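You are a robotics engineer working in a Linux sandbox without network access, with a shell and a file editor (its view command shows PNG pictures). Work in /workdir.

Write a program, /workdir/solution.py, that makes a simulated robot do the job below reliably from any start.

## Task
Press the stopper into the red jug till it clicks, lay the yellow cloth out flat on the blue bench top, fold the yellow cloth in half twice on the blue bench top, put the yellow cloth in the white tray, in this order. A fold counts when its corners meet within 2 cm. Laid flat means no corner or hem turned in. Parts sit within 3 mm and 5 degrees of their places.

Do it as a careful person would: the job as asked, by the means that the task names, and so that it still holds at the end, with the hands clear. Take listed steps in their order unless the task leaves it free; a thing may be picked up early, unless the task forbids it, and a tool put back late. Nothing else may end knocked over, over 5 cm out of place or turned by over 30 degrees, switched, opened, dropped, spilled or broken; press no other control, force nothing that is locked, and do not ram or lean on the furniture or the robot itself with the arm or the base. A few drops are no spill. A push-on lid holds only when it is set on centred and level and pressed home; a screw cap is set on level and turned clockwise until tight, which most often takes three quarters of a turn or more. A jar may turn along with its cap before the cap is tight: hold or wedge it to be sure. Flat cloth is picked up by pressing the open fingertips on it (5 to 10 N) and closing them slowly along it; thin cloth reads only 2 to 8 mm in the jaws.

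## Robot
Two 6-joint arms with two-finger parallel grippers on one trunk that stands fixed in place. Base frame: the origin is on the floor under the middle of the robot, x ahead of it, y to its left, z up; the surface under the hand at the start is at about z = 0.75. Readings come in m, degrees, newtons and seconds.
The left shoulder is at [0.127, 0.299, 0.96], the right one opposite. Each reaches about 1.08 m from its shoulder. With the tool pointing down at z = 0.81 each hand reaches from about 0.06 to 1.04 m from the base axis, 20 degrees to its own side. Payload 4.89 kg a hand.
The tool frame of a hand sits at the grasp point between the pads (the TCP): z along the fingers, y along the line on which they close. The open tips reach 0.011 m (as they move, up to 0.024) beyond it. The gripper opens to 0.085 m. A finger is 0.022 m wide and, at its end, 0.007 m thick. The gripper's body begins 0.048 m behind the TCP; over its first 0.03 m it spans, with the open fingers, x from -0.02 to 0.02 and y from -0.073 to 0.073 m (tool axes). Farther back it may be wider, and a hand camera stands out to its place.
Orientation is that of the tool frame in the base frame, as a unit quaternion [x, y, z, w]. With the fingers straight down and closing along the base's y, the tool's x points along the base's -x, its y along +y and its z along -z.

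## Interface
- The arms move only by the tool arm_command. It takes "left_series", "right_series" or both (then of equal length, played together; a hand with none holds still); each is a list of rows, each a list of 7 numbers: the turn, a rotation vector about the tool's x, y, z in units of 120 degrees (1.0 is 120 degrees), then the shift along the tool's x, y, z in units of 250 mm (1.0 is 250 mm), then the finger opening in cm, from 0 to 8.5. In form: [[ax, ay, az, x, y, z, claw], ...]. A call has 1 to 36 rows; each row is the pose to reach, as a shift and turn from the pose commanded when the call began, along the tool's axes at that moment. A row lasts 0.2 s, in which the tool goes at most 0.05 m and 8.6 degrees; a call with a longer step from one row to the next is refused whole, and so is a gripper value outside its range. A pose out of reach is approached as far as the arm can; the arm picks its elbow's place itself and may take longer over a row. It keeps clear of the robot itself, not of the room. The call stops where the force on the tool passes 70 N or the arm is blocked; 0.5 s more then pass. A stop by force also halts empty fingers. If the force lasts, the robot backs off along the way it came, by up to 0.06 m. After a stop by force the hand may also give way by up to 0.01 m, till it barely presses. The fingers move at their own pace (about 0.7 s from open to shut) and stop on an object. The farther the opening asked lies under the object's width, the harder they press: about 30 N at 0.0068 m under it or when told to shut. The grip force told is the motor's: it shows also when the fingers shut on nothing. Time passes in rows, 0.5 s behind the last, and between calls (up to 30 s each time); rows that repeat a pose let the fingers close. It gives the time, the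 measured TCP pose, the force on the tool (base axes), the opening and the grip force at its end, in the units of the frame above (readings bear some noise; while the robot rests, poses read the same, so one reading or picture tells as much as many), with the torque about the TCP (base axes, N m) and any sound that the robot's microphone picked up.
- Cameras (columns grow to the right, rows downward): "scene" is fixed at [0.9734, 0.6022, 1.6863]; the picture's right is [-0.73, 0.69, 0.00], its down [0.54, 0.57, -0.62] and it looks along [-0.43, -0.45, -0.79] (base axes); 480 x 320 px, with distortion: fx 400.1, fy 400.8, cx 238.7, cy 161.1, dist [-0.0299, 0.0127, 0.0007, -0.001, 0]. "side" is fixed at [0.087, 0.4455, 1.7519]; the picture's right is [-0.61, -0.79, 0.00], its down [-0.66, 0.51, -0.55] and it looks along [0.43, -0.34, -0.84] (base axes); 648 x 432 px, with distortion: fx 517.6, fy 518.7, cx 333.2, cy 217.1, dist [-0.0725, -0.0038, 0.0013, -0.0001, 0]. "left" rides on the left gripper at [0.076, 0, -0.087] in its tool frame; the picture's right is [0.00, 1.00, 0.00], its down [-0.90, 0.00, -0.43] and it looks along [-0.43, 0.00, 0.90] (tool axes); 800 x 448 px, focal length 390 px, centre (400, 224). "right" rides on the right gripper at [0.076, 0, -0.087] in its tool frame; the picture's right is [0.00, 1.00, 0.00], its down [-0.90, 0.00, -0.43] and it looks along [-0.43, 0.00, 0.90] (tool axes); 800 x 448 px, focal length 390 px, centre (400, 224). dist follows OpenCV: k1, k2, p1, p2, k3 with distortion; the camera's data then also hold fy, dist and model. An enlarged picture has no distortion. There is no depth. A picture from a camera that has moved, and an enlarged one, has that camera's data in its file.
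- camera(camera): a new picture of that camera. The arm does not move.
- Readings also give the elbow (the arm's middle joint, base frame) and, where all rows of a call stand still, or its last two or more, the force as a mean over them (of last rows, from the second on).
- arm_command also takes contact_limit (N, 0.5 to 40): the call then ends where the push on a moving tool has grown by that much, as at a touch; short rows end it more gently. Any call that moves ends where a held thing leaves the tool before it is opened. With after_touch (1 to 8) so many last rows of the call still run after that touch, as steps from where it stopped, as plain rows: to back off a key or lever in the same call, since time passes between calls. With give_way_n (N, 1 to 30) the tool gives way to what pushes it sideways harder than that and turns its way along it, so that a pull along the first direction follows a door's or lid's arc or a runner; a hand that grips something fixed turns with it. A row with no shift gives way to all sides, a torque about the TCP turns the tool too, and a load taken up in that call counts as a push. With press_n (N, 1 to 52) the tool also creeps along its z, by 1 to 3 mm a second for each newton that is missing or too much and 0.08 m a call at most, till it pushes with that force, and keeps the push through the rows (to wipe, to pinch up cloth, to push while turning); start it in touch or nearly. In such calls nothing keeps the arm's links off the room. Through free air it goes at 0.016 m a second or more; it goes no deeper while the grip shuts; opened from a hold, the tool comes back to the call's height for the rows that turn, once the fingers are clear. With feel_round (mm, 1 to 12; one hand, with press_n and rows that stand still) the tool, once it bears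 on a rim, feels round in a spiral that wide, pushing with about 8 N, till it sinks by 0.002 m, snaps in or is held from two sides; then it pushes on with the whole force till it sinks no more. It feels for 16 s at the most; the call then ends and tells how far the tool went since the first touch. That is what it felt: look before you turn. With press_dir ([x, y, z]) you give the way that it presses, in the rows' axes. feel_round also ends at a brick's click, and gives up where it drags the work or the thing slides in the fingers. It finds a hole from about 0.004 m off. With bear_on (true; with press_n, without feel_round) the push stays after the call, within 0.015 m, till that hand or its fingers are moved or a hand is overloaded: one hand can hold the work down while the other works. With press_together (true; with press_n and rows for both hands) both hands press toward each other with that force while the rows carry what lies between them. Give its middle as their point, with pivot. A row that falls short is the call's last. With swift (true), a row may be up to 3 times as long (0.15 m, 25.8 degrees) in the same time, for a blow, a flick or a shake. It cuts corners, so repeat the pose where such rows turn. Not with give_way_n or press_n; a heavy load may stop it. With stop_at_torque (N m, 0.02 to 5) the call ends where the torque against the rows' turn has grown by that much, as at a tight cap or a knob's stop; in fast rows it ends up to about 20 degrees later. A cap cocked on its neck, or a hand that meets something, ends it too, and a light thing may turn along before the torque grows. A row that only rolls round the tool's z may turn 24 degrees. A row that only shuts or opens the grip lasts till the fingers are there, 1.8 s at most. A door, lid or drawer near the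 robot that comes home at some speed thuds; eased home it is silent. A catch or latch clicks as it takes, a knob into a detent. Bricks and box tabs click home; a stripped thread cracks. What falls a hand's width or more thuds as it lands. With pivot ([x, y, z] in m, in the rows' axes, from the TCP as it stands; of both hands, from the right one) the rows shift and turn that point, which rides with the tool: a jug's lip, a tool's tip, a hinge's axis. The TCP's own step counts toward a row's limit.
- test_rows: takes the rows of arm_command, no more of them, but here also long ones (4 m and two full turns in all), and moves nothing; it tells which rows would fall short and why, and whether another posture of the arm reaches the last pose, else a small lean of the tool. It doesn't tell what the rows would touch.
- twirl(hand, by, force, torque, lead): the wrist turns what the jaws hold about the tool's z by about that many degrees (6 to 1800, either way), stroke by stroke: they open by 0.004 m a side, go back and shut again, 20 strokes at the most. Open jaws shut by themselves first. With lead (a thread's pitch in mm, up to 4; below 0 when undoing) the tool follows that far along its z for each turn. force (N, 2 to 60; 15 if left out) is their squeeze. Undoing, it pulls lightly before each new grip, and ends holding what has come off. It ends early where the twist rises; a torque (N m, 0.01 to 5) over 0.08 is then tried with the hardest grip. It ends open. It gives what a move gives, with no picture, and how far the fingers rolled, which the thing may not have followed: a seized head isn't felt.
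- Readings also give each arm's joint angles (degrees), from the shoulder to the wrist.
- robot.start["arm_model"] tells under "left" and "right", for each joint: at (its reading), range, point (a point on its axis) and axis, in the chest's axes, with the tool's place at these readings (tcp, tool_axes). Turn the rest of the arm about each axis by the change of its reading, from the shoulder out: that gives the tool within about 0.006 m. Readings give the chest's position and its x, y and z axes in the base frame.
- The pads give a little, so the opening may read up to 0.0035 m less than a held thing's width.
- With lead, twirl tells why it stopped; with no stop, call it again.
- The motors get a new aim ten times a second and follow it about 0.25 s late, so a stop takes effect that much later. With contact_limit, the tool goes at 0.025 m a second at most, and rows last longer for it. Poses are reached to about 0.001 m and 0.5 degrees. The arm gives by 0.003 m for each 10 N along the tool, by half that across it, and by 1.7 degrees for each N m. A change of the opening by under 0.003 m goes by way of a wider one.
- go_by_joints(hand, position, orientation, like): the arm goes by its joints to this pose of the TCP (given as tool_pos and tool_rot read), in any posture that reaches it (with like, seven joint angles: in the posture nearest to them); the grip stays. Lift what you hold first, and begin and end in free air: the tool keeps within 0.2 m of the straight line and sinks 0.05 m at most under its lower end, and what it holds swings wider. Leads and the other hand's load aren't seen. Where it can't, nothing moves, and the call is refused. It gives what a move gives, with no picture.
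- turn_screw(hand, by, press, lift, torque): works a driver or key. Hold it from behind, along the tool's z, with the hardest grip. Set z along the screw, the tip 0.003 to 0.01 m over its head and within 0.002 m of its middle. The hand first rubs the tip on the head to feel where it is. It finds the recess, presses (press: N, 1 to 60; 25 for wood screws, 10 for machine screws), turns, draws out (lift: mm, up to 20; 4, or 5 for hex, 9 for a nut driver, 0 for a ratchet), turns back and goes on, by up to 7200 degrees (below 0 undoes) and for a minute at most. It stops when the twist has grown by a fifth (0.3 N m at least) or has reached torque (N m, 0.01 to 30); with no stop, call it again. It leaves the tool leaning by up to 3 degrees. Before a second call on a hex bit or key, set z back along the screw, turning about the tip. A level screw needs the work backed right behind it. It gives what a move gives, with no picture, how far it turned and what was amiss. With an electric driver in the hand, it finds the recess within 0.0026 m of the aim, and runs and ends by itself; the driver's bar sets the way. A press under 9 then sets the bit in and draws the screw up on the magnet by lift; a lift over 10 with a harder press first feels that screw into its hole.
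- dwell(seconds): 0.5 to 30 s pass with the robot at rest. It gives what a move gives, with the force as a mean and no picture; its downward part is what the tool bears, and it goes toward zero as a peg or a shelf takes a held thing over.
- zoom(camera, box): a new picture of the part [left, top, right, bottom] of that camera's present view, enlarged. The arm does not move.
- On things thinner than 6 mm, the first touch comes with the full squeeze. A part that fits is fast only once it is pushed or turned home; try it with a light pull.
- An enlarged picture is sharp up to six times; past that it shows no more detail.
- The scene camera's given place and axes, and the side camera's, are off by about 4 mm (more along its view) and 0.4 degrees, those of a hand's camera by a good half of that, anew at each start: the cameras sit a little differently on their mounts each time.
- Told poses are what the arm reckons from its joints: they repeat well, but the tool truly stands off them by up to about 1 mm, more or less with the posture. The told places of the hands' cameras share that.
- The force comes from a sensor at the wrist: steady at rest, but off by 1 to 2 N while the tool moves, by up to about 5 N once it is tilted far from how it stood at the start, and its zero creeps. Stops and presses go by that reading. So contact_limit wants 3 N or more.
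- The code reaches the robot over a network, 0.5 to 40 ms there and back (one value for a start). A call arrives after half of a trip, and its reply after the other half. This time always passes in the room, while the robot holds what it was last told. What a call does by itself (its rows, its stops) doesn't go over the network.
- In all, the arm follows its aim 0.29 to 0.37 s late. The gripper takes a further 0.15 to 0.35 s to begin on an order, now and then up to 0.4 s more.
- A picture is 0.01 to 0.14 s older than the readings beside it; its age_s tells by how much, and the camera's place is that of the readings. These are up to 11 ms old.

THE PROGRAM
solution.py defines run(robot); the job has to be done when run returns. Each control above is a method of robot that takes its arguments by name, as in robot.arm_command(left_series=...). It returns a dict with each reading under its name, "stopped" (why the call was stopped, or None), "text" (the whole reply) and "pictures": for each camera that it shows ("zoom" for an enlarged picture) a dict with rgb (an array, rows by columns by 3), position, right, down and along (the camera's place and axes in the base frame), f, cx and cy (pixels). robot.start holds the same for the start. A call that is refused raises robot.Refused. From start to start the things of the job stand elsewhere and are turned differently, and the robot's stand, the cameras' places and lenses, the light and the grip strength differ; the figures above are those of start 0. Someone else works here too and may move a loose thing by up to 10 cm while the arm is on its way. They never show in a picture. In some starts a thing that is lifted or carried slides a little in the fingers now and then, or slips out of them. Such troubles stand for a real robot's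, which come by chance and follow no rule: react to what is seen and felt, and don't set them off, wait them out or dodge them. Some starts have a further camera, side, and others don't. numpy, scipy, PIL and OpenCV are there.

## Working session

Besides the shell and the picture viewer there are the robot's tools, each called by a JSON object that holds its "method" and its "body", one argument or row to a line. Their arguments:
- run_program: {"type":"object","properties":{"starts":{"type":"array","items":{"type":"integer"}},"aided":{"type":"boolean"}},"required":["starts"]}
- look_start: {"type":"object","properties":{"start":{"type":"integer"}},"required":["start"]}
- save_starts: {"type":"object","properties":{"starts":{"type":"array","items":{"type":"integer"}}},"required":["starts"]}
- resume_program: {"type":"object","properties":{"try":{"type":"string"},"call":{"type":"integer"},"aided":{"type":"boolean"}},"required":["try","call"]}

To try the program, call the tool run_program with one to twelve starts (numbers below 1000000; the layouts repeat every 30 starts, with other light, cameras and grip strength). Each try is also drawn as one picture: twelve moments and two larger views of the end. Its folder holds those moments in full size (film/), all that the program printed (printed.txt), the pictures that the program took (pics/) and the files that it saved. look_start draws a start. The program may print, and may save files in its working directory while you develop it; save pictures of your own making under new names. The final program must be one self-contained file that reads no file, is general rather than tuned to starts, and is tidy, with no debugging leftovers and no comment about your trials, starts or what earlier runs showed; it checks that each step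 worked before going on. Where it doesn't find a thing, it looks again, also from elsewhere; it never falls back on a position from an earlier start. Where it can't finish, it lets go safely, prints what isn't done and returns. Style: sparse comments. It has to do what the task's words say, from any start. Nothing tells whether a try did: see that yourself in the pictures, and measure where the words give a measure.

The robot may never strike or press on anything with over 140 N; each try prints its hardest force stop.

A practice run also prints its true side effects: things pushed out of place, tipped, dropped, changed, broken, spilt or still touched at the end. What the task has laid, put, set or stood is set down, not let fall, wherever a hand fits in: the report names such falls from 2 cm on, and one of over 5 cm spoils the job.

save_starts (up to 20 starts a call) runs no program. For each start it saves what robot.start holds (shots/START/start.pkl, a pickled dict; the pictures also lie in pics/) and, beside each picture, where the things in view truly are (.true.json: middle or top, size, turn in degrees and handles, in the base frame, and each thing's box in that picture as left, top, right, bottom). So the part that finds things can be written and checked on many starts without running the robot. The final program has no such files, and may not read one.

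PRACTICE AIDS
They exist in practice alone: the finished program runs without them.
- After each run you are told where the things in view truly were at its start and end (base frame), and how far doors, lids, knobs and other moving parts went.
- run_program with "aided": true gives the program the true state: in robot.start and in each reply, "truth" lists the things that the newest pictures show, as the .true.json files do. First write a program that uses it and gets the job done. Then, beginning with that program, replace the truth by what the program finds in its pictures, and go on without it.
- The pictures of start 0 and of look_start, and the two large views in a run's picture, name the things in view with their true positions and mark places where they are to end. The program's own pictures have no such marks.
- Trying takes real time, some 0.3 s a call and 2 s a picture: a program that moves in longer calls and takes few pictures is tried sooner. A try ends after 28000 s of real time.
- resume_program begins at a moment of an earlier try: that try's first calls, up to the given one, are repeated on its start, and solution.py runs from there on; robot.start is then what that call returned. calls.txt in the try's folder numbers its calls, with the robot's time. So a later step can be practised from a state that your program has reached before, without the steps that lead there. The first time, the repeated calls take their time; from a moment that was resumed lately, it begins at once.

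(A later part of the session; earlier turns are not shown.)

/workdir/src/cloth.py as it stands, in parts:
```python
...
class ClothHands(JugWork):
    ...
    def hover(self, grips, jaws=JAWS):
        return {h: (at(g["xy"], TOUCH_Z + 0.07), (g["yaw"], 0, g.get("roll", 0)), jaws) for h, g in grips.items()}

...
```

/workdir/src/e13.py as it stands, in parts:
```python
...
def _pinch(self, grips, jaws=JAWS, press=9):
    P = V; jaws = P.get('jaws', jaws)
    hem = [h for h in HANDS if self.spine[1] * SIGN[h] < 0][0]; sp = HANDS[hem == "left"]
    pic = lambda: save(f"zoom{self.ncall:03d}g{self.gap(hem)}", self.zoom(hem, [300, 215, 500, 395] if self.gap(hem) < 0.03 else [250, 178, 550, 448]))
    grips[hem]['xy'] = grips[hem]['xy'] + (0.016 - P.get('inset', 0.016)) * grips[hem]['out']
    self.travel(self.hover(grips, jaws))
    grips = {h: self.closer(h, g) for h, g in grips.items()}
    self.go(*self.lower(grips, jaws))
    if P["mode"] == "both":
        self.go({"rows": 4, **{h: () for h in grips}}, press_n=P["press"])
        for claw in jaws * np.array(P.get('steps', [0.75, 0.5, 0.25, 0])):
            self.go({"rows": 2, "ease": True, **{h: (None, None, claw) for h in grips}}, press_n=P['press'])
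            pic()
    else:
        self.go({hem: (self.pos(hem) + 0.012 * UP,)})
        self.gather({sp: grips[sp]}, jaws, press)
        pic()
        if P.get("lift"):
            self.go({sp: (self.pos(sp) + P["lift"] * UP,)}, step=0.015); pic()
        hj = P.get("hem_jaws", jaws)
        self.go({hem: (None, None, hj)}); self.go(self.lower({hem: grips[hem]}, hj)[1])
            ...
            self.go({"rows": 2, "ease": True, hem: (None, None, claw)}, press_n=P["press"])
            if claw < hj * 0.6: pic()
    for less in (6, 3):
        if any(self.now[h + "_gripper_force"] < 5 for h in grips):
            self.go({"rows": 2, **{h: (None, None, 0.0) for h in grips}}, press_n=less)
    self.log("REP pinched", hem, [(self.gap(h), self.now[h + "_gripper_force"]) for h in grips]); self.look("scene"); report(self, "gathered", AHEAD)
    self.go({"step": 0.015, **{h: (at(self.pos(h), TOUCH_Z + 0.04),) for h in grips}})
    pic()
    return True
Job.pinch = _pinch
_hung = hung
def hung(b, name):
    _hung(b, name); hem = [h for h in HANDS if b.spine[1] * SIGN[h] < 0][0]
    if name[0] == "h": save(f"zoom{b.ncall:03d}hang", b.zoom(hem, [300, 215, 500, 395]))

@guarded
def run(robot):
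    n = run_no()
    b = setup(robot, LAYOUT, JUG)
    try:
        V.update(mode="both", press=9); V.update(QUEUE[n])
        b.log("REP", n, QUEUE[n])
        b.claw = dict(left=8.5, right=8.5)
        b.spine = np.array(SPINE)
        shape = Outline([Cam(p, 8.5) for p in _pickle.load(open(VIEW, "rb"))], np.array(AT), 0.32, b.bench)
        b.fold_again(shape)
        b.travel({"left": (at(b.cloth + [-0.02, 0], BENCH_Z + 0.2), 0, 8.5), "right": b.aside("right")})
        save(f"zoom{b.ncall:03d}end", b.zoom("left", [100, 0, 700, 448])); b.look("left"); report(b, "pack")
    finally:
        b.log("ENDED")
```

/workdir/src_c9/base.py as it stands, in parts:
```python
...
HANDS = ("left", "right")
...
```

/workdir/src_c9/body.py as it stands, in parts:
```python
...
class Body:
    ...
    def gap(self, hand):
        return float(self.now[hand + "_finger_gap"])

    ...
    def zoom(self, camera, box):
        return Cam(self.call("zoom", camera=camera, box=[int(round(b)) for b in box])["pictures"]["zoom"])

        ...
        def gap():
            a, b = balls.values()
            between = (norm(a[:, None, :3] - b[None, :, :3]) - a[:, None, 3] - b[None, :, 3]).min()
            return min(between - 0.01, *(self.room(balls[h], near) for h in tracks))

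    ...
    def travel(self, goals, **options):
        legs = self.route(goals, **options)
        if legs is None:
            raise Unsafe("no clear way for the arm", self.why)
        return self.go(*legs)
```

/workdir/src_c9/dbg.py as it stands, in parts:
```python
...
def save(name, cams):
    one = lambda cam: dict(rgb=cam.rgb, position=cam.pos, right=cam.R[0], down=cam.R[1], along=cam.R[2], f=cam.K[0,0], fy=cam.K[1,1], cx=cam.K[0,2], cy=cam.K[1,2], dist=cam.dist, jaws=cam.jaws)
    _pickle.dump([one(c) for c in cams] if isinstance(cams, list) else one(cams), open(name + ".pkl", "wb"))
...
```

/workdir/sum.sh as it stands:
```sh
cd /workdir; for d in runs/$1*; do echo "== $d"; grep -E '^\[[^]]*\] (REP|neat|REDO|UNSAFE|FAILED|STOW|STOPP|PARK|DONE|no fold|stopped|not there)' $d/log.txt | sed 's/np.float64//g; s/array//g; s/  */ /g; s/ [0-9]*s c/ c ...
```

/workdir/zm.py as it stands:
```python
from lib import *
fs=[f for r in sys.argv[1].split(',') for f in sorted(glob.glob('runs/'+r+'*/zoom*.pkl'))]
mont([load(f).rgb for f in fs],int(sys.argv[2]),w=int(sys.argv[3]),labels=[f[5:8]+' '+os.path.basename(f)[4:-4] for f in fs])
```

View /workdir/v/a.jpg

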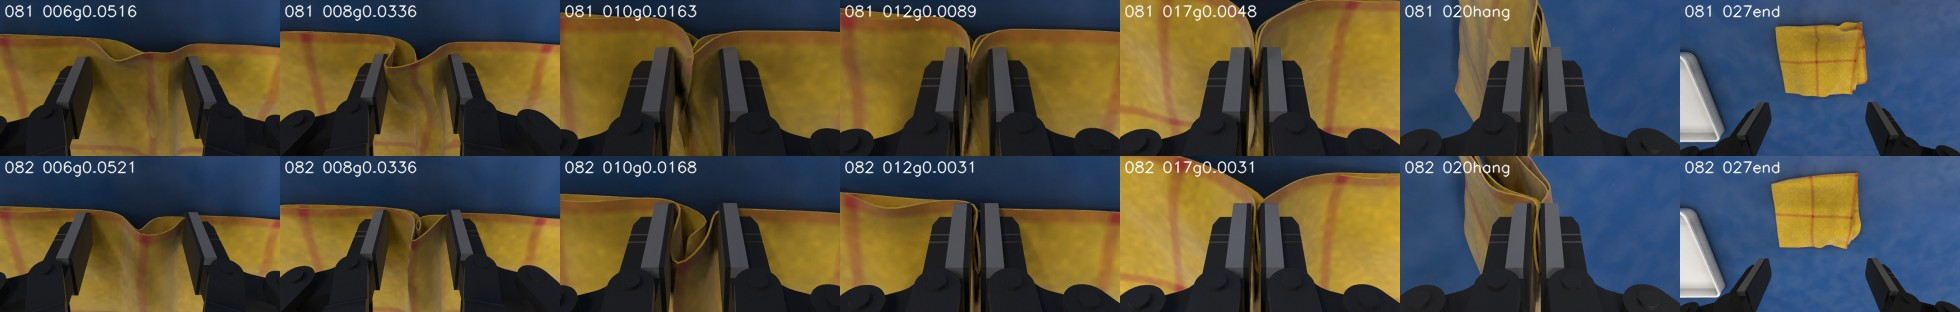

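```bash
cd /workdir; python3 - <<'EOF'
s=open('src/e13.py').read()
a=s.index("    pic = lambda"); b=s.index("\n",a)
s=s[:a]+'''    def pic():
        for h in (hem, sp): save(f"zoom{h[0]}{self.ncall:03d}g{self.gap(h)}", self.zoom(h, [270, 190, 530, 424]))'''+s[b:]
s=s.replace("press_n=P['press'])\n            pic()","press_n=P['press'])\n            if 0.2 < claw / jaws < 0.8: pic()")
s=s.replace("    pic()\n    return True","    return True")
s=s.replace("    self.travel(self.hover(grips, jaws))\n","    grips[sp]['xy'] = grips[sp]['xy'] + (0.016 - P.get('sp_inset', 0.016)) * grips[sp]['out']\n    self.travel(self.hover(grips, jaws))\n",1)
s=s.replace('''    if name[0] == "h": save(f"zoom{b.ncall:03d}hang", b.zoom(hem, [300, 215, 500, 395]))''','''    if name[0] == "h":
        for h in HANDS: save(f"zoom{h[0]}{b.ncall:03d}hang", b.zoom(h, [200, 20, 600, 380]))''')
s=s.replace('save(f"zoom{b.ncall:03d}end", b.zoom("left", [100, 0, 700, 448]))','save(f"zoomm{b.ncall:03d}end", b.zoom("left", [250, 20, 570, 308]))')
open('src/e13.py','w').write(s)
EOF
cat > exp.py <<'EOF'
BASE = 82
LAYOUT, JUG, SPINE, VIEW, AT = 23, (0.55, 0.58), (-0.3, -0.95), "/workdir/runs/072_start53/view176.pkl", (0.68, 0.034)
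QUEUE = {83: dict(jaws=6.8, hem=0.0, spine=0.0, inset=0.006, lean_hem=35, lean_spine=35)}
EOF
sh mk.sh src/dbg.py src/e13.py
```

```text
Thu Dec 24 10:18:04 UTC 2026
```

{"method": "resume_program", "body": {
  "try": "072_start53",
  "call": 176,
  "aided": true
}}

```text
start 53: the program ran to its end; ended at 407 s after 29 calls; force stops 0; side effects: none; picture: runs/083_start53/film.png
truly, at the start (base frame, m): small red jug middle [0.616, 0.257, 0.842], turned 102.0 degrees; small black stopper middle [0.545, 0.423, 0.77], turned -47.0 degrees; yellow cloth middle [0.773, 0.261, 0.77], its own corners [[0.675, 0.286, 0.754], [0.728, 0.163, 0.751], [0.763, 0.218, 0.782], [0.804, 0.327, 0.751]], 29% lying open; blue bench top top [0.825, -0.02, 0.75], turned -90.0 degrees; tray top [0.695, -0.34, 0.754], turned -90.0 degrees; white tray middle [0.695, -0.34, 0.766], turned -90.0 degrees
truly, at the end (base frame, m): small red jug middle [0.547, 0.504, 0.842], turned 102.0 degrees; small black stopper middle [0.545, 0.515, 0.931], turned -48.0 degrees; yellow cloth middle [0.606, 0.039, 0.756], its own corners [[0.653, 0.148, 0.755], [0.699, 0.112, 0.751], [0.68, 0.108, 0.76], [0.674, 0.103, 0.76]], 28% lying open; blue bench top top [0.825, -0.02, 0.75], turned -90.0 degrees; tray top [0.695, -0.34, 0.754], turned -90.0 degrees; white tray middle [0.695, -0.34, 0.766], turned -90.0 degrees
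```

```bash
cd /workdir; sh sum.sh 083; grep -E "stripe|spine off" runs/083*/log.txt; python3 zm.py 083 5 400
```

```text
== runs/083_start53
[375.1 c0] REP 83 {'jaws': 6.8, 'hem': 0.0, 'spine': 0.0, 'inset': 0.006, 'lean_hem': 35, 'lean_spine': 35}
[391.3 c15] REP pinched left [(0.0036, 27.8), (0.0029, 27.7)]
[391.3 c16] REP gathered spread 270 (+117,+47,z7) (+130,+42,z13) (-126,-44,z1) (-123,-44,z11)
[395.8 c19] REP hang [0.0036, 0.0029] (+16,+106,z-147) (+12,+78,z-180) (+35,+71,z-154) (+45,+70,z-142) w133 [-1.4 -1.3 -0.8]
[400.5 c24] REP down (+121,+114,z-37) (+169,+78,z-39) (+149,+73,z-30) (+141,+68,z-30) w133 [-1. -1.1 -0.7]
[407.3 c29] REP pack spread 59 (-23,-30,z5) (+22,+6,z1) (+4,+10,z10) (-2,+15,z10)
[379.4 4s c2] spine off -0.0030658070267189147
[379.4 4s c2] stripe left -0.00044111957410398334 -0.003
[379.4 4s c3] spine off -0.0030481087736884214
[379.4 4s c3] stripe right 0.005025863604376123 0.003
```

View /workdir/v/a.jpg

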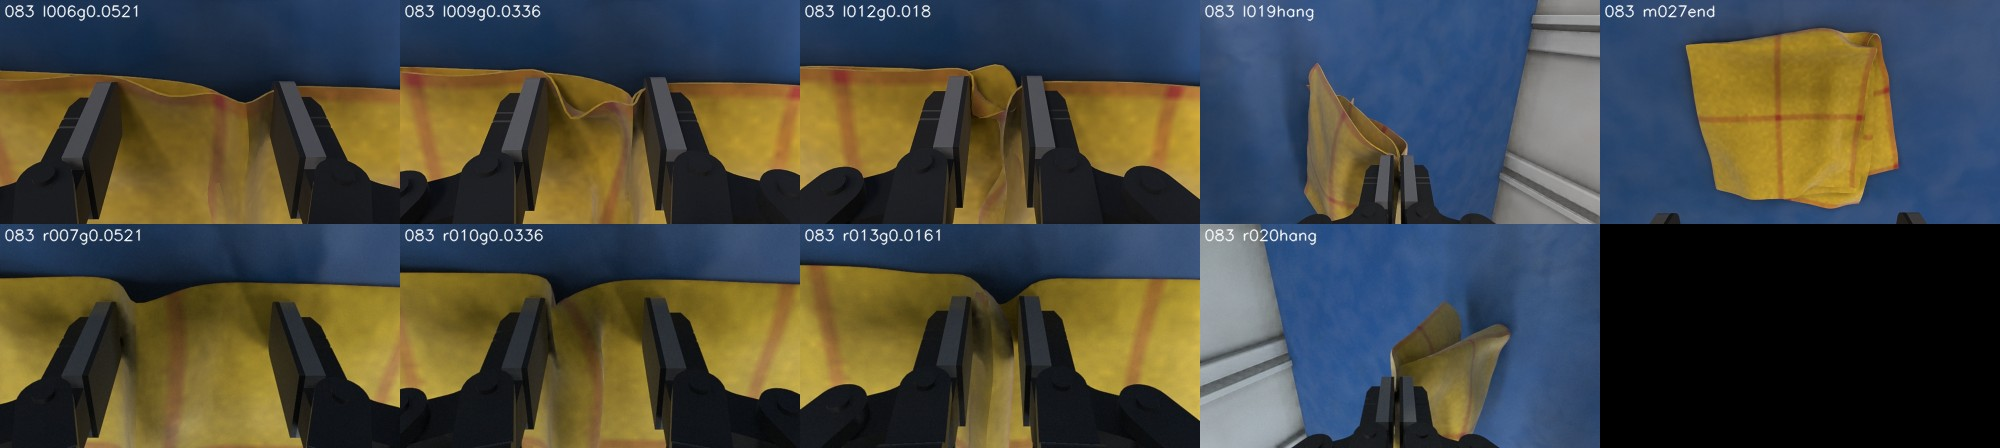

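```bash
cd /workdir; wc -l src/*.py; cat mk.sh; cat src/base.py src/arm.py
```

```text
    52 src/arm.py
   106 src/base.py
   185 src/body.py
   221 src/cloth.py
   192 src/cloth_old.py
    95 src/dbg.py
    12 src/e1.py
    26 src/e10.py
    47 src/e11.py
    67 src/e12.py
    60 src/e13.py
    17 src/e2.py
    34 src/e3.py
    15 src/e4.py
    13 src/e4_f2.py
    57 src/e4h.py
    34 src/e5.py
    11 src/e6.py
    24 src/e7.py
    17 src/e8.py
    27 src/e9.py
   244 src/flat.py
   207 src/fold.py
   234 src/jug.py
   162 src/see.py
   164 src/shape.py
  2323 total
cd /workdir; cat src/base.py src/see.py src/shape.py src/arm.py src/body.py src/jug.py src/cloth.py src/flat.py src/fold.py "$@" > solution.py; python3 -m py_compile solution.py; date
from collections import namedtuple

import numpy as np
import cv2
from scipy import ndimage
from scipy.spatial.transform import Rotation

HANDS = ("left", "right")
UP = np.array([0.0, 0.0, 1.0])


def unit(v):
    v = np.asarray(v, float)
    return v / max(np.linalg.norm(v), 1e-12)


def down(yaw=0.0, pitch=0.0, roll=0.0):
    """Fingers down; at yaw 0 they close along y. Pitch leans the tips ahead, roll leans them left."""
    return Rotation.from_euler("YXZ", [-pitch, roll, yaw], degrees=True) * Rotation.from_quat([0, 1, 0, 0])


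def angles(rot):
    pitch, roll, yaw = (rot * down().inv()).as_euler("YXZ", degrees=True)
    return np.array([yaw, -pitch, roll])


def heading(deg):
    return np.array([np.cos(np.radians(deg)), np.sin(np.radians(deg))])


def turned(v, deg):
    return np.asarray(v) @ np.array([heading(deg), heading(deg + 90)])


def bearing(v):
    return float(np.degrees(np.arctan2(v[1], v[0])))


def wrap(deg, period=360):
    return (deg + period / 2) % period - period / 2


def at(xy, z):
    return np.array([xy[0], xy[1], z], float)


def norm(v):
    return np.linalg.norm(v, axis=-1)


def blueness(rgb):
    r, g, b = np.moveaxis(rgb, -1, 0)
    return (b - np.maximum(r, 0.75 * g)) / (rgb.max(-1) + 8)


class Cam:
    def __init__(self, pic, jaws=None):
        self.jaws = jaws
        self.rgb = np.ascontiguousarray(pic["rgb"])
        self.pos = np.array(pic["position"], float)
        self.R = np.array([pic["right"], pic["down"], pic["along"]], float)
        self.K = np.array([[pic["f"], 0, pic["cx"]], [0, pic.get("fy") or pic["f"], pic["cy"]], [0, 0, 1.0]])
        dist = pic.get("dist")
        self.dist = np.zeros(5) if dist is None else np.array(dist, float)
        self.h, self.w = self.rgb.shape[:2]
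        blue = blueness(cv2.blur(self.rgb, (5, 5))[::4, ::4].astype(np.float32))
        self.bench_blue = np.percentile(blue[blue > 0.2], 60) if (blue > 0.2).mean() > 0.03 else 0.45

    def project(self, pts):
        q = (np.asarray(pts, float) - self.pos) @ self.R.T
        z = np.maximum(q[..., 2], 1e-6)
        x, y = np.clip(q[..., 0] / z, -2, 2), np.clip(q[..., 1] / z, -2, 2)
        k1, k2, p1, p2, k3 = self.dist
        r2 = x * x + y * y
        s = 1 + r2 * (k1 + r2 * (k2 + r2 * k3))
        xd = x * s + 2 * p1 * x * y + p2 * (r2 + 2 * x * x)
        yd = y * s + p1 * (r2 + 2 * y * y) + 2 * p2 * x * y
        return np.stack([xd * self.K[0, 0] + self.K[0, 2] - 0.5, yd * self.K[1, 1] + self.K[1, 2] - 0.5], -1)

    def shows(self, u, v):
        """Whether these pixels lie in the picture and clear of the camera's own fingers."""
        seen = (u > 1) & (u < self.w - 2) & (v > 1) & (v < self.h - 2)
        if self.jaws is None:
            return seen
        side, low = np.abs(u - self.K[0, 2]) / self.K[0, 0], (v - self.K[1, 2]) / self.K[1, 1]
        if self.jaws > 8:
            return seen & ((side < 0.31) | (low < np.clip(side - 0.39, 0.11, 0.41)))
        return seen & ((low < 0.12) | ((side < 0.073 * self.jaws - 0.03) & (low < 0.4)))

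    def centre_on_fingers(self):
        """Takes out the camera's sideways error: the open fingers must stand symmetrically in its picture."""
        band = cv2.blur(self.rgb[300:400], (3, 3)).astype(np.float32)
        grey = np.clip((33 - np.ptp(band, axis=-1)) / 25, 0, 1)
        misfit = cv2.matchTemplate(grey[:, 60:-60], np.ascontiguousarray(grey[:, ::-1][:, 100:-100]), cv2.TM_SQDIFF)[0]
        self.pos -= self.R[0] * np.clip((misfit.argmin() - 40) / 2, -12, 12) * 0.115 / self.K[0, 0]
        return self

    def rays(self, px):
        px = np.asarray(px, float)
        n = cv2.undistortPoints(px.reshape(-1, 1, 2) + 0.5, self.K, self.dist).reshape(-1, 2)
        d = np.c_[n, np.ones(len(n))] @ self.R
        return (d / np.linalg.norm(d, axis=1, keepdims=True)).reshape(px.shape[:-1] + (3,))

    def on_plane(self, px, z):
        d = self.rays(px)
        return self.pos + d * ((z - self.pos[2]) / d[..., 2])[..., None]


class Arm:
    """Joint model of one arm, for reach and clearance checks."""

    def __init__(self, start, hand):
        m = start["arm_model"][hand]
        chest, axes = np.array(start["chest position"]), np.array(start["chest axes"])
        self.keep = [i for i, r in enumerate(m["range"]) if r[1] > r[0]]
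        self.at = np.radians(m["at"])[self.keep]
        self.range = np.radians(m["range"])[self.keep]
        self.point = np.array(m["point"])[self.keep] @ axes + chest
        self.axis = np.array([unit(a) for a in np.array(m["axis"])[self.keep] @ axes])
        self.tcp = np.array(m["tcp"]) @ axes + chest
        self.tool = Rotation.from_quat(start[hand + "_tool_rot"]).as_matrix()
        self.cross = np.array([np.cross(np.eye(3), a) for a in self.axis])

    def forward(self, q):
        R, t = np.eye(3), np.zeros(3)
        points, axes = [], []
        for p, a, K, d in zip(self.point, self.axis, self.cross, q - self.at):
            points.append(R @ p + t)
            axes.append(R @ a)
            R = R @ (np.eye(3) + np.sin(d) * K + (1 - np.cos(d)) * K @ K)
            t = points[-1] - R @ p
        return R @ self.tcp + t, R @ self.tool, np.array(points), np.array(axes)

    def solve(self, p, r, q):
        goal = r.as_matrix()
        for _ in range(40):
            tcp, R, points, axes = self.forward(q)
            err = np.r_[p - tcp, 0.3 * cv2.Rodrigues(goal @ R.T)[0].ravel()]
            if np.linalg.norm(err) < 5e-4:
                return q if q[2] > np.radians(14) and abs(np.sin(q[4])) > 0.25 else None
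            J = np.vstack([np.cross(axes, tcp - points).T, 0.3 * axes.T])
            dq = J.T @ np.linalg.solve(J @ J.T + 1e-4 * np.eye(6), err)
            q = np.clip(q + dq * min(1, 0.4 / np.abs(dq).max()), self.range[:, 0], self.range[:, 1])
        return None

    def spheres(self, q, claw):
        """Rows of x, y, z and radius that cover the arm from the elbow down."""
        tcp, R, points, _ = self.forward(q)
        elbow, wrist1, wrist2 = points[2:5]
        hub = tcp - 0.242 * R[:, 2]
        balls = [(*(elbow + (wrist1 - elbow) * t), 0.045) for t in np.linspace(0, 1, 8)]
        balls += [(*elbow, 0.07), (*wrist1, 0.055), (*(wrist1 + wrist2) / 2, 0.045), (*wrist2, 0.048), (*hub, 0.048)]
        balls += [(*(tcp - d * R[:, 2]), 0.043) for d in (0.09, 0.13, 0.18)]
        balls += [(*(tcp + R @ [0.076, 0, -0.087]), 0.032)]
        for side in (-1, 1):
            balls += [(*(tcp + R @ [0, side * (claw / 200 + out), z]), r)
                      for out, z, r in ((0.004, 0.01, 0.013), (0.014, -0.02, 0.018), (0.012, -0.05, 0.022))]
        return np.array(balls)
```

```bash
cd /workdir; cat src/fold.py
```

```text
V = dict(hem=0.008, spine=0.003, lean1=50, lean_hem=20, lean_spine=55)
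Fold = namedtuple("Fold", "jaws hang finish")
FIRST, SECOND = Fold(JAWS, 0.148, 0.14), Fold(WIDE, 0.134, 0.105)
HALF = SIDE / 2


class Folding(Spreading):
    """Folds the cloth by its middle line: the halves hang together and are laid down toward the robot."""

    def __init__(self, robot):
        super().__init__(robot)
        self.spine = -AHEAD

    def brushed(self, grips, swing, middle, fold):
        """Legs that hang the held spine, brush the free hems along till they trail together, and lay it about the middle."""
        centre = np.mean([g["xy"] for g in grips.values()], 0)

        def pose(xy, z, part=1.0, least=0):
            attitudes = {h: (g["yaw"] + swing * part, max(g["lean"], least) * part) for h, g in grips.items()}
            return {h: (at(xy + turned(grips[h]["xy"] - centre, swing * part) * 0.985, BENCH_Z + z) - down(*a).apply([0, 0, 0.024]), a)
                    for h, a in attitudes.items()}

        end = middle - (fold.finish - 0.044) * AHEAD
        touch, top = end + (fold.finish + 0.056) * AHEAD, fold.hang + 0.06
        rise = [pose(centre + (touch - centre) * t, top, t) for t in (0, 0.33, 0.67, 1)]
        brush = [pose(touch - 0.01 * AHEAD, fold.hang - 0.015), pose(touch - 0.07 * AHEAD, fold.hang - 0.02)]
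        lay = [pose(end + (0.4 * fold.finish - 0.007) * AHEAD, 0.072, least=17), pose(end + 0.012 * AHEAD, 0.04, least=35),
               dict(pose(end, 0.019, least=35), step=0.012)]
        leave = {h: (p - down(*a).apply([0, 0, 0.06]), None, 2.5) for h, (p, a) in pose(end, 0.019, least=35).items()}
        return rise, brush, lay, leave

    def across(self, shape, k, shift, lean):
        """Grips at both ends of the middle line between sides k and k + 2, each shifted away from the robot; the line's bearing."""
        sides, tints = shape.sides(), shape.hem_tints()
        ends = dict(zip(HANDS, sorted([sides[k].middle, sides[k + 2].middle], key=lambda p: -p[1])))
        line, grips = unit(ends["left"] - ends["right"]), {}
        ahead = turned(line, -90)
        # The pattern's middle line lies beside the true middle, on the side of the plain hem.
        lined = np.sign(sides[max(k - 1, k + 1, key=lambda i: tints[i])].out @ ahead)
        for h, s in SIGN.items():
            edge = ends[h] + line * ((shape.nearest(ends[h]) - ends[h]) @ line)
            grips[h] = dict(edge=edge, out=s * line, xy=edge - s * 0.016 * line + shift[h] * ahead, lean=lean[h],
                            yaw=bearing(line) - 90 - 90 * s, beside=(shift[h] + 0.003 * lined) * ahead)
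        return grips, bearing(line)

    def double(self, grips, line, fold):
        shut = {h: (None, None, 0.0) for h in grips}
        for shift in ([x, y] for x in (0, -0.02) for y in (0, -0.04, 0.04)):
            middle = np.array([max(self.edge + 0.125, 0.58), self.site[1]]) + shift
            rise, brush, lay, leave = self.brushed(grips, wrap(90 - line), middle, fold)
            if self.route(self.hover(grips, fold.jaws), self.lower(grips, fold.jaws) + [shut] + rise + brush + lay + [leave]):
                break
        else:
            self.log("no fold", self.why)
            return False
        self.log("fold", middle, grips, fold, corners(self).ravel())
        if not self.pinch(grips, fold.jaws):
            return False
        self.carry(*rise, step=0.03)
        hung(self, "hang %s" % [self.gap(h) for h in HANDS])
        self.carry(*brush, step=0.02)
        self.carry(*lay, step=0.025)
        hung(self, "down")
        self.release(HANDS, 2.5)
        self.cloth, self.spine = middle, -AHEAD
        return True

    def is_neat(self, shape, length, slack):
        """Whether the outline is a clean rectangle of this length by half the cloth's side."""
        sides = sorted(shape.sides(), key=lambda s: s.length)
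        self.log("neat?", *(f"{bearing(s.out):.0f}:{s.length * 1000:.0f}/{s.ragged * 1000:.0f}/{s.missing * 1000:.0f}" for s in shape.sides()))
        report(self, "seen")
        return shape.whole and all(abs(s.length - due) < slack and s.ragged < slack and s.missing < 1.5 * slack
                                   for s, due in zip(sides, (HALF, HALF, length, length)))

    def fold_once(self, shape):
        """Returns the way to turn the strip so that the end where its lower layer sticks out lies far from the robot."""
        sides = shape.sides()
        k = min((0, 1), key=lambda k: abs(sides[k].out[0]))
        grips, line = self.across(shape, k, dict.fromkeys(HANDS, 0.0), dict.fromkeys(HANDS, V["lean1"]))
        self.log("bias", shape.bias())
        sides_true(self, "flat")
        return self.double(grips, line, FIRST) and np.sign(turned(shape.bias(), 90 - line).prod())

    def turn_strip(self, shape, sense):
        side = max(shape.sides(), key=lambda s: s.length)
        line = wrap(bearing(side.out), 180) + 90 - 20 * sense
        goal = np.array([max(self.edge + 0.2, 0.6), self.site[1]])
        if not self.slide([(shape.quad().mean(0), line), (goal, 90 + 52 * sense)], 0.12):
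            return False
        self.cloth, self.spine = goal, turned(self.spine, 72 * sense)
        return True

    def fold_again(self, shape):
        sides = shape.sides()
        k = max((0, 1), key=lambda k: sides[k].length)
        at_spine = {h: self.spine[1] * s > 0 for h, s in SIGN.items()}
        grips, line = self.across(shape, k, {h: V["spine"] if at_spine[h] else V["hem"] for h in HANDS},
                                  {h: V["lean_spine"] if at_spine[h] else V["lean_hem"] for h in HANDS})
        return self.double(grips, line, SECOND)

    def fold_twice(self, shape, slack):
        """The outline of the folded cloth, or None if a fold came out badly."""
        sense = self.fold_once(shape)
        if not sense:
            return None
        shape = self.see_cloth()
        if not self.is_neat(shape, SIDE, slack) or not self.turn_strip(shape, sense):
            return None
        for _ in range(3):
            shape = self.see_cloth()
            if not self.is_neat(shape, SIDE, slack):
                return None
            if self.fold_again(shape):
                shape = self.see_cloth()
                return shape if self.is_neat(shape, HALF, slack) else None
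        return None


class Stowing(Folding):
    """Tows the folded cloth into the tray, so that its corners lie together all the way."""

    def spine_of(self, shape):
        return max(shape.sides(), key=lambda s: s.out @ self.spine)

    def check_tray(self):
        """Looks at the tray and at the cloth beside it; the cloth's outline."""
        for _ in range(3):
            p = self.within_reach("right", at(self.tray[0] + [-0.14, 0.02], 1.22), 0)
            self.travel({"right": (p, (0, 0, 0), WIDE), "left": self.aside("left")})
            cam = self.look("right")
            save(f"tray{self.ncall:03d}", cam)
            found = find_tray(cam, self.bench)
            self.log("tray", found, self.tray)
            if found is not None and found[3] and np.ptp(found[1]) < 0.012:
                self.tray = found
                return
            if found is not None:
                self.tray = (found[0], *self.tray[1:])

    def spin(self, shape, way, goal):
        """Slides the folded cloth under one open hand till it lies at the goal with its spine this way."""
        out, middle = self.spine_of(shape).out, shape.quad().mean(0)
        turn = wrap(bearing(way) - bearing(out))
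        yaw = self.best_yaw("right", turned(out, 90), turn)
        steps = np.linspace(0, 1, int(max(abs(turn) / 5, norm(goal - middle) / 0.014)) + 2)
        if not self.rub([[{"right": (middle + (goal - middle) * t, yaw + turn * t)} for t in steps]], {"right": WIDE}):
            return False
        self.cloth, self.spine = goal, way
        return True

    def tow(self, side, middle, way, misses):
        """Pinches the spine, with the outer finger the lower and the inner one the farther in after each miss."""
        grip = dict(edge=side.middle, out=side.out, xy=side.middle + (0.005 - 0.004 * misses) * side.out,
                    yaw=self.best_yaw("right", side.out), roll=2 + 2 * min(misses, 1))
        if not self.pinch({"right": grip}, 4.5, 7):
            return False
        yaw = grip["yaw"] + wrap(bearing(way) - bearing(side.out))
        legs = [{"right": (at(grip["xy"], BENCH_Z + 0.11),)}]
        legs += [{"right": (at(middle + d * way, BENCH_Z + z), yaw)} for d, z in ((-0.06, 0.115), (0.04, 0.09), (0.068, 0.06), (0.076, 0.04))]
        self.carry(*legs, step=0.02, near="tray")
        self.release(["right"], 2.5, "tray")
        self.cloth = middle
        return True

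    def stow(self, shape, slack):
        """True once the cloth is seen to lie folded inside the tray."""
        self.check_tray()
        misses = 0
        for _ in range(8):
            middle, half, turn = self.tray[:3]
            way, side = heading(turn - 90), self.spine_of(shape)
            ahead, aside = turned(side.middle - middle, 90 - turn) + [0.198, 0]
            if abs(ahead) > 0.012 or abs(aside) > 0.02 or side.out @ way < 0.98:
                self.spin(shape, way, middle - (0.198 + (side.middle - shape.quad().mean(0)) @ side.out) * way)
            else:
                misses += not self.tow(side, middle, way, misses)
            shape = self.see_cloth("right")
            if not self.is_neat(shape, HALF, slack):
                return False
            if (np.abs(turned(shape.points - middle, -turn)) < half).all():
                return True
        return False


class Job(Stowing):
    def do_cloth(self, rounds=6):
        self.choose_site()
        for _ in range(rounds):
            slack = 0.02
            try:
                shape = self.fold_twice(self.lay_flat(), slack)
                if shape:
                    closeups(self, shape, "pack")
                if shape and self.stow(shape, slack):
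                    closeups(self, self.see_cloth("right"), "tray", "right")
                    return
            except Unsafe as e:
                self.log("UNSAFE", e)
                self.let_go()
            self.hints, self.trailing = [], None
            self.log("REDO")
            if self.now["time"] > 330:
                break
        raise Failed("the cloth is not folded and in the tray")
```

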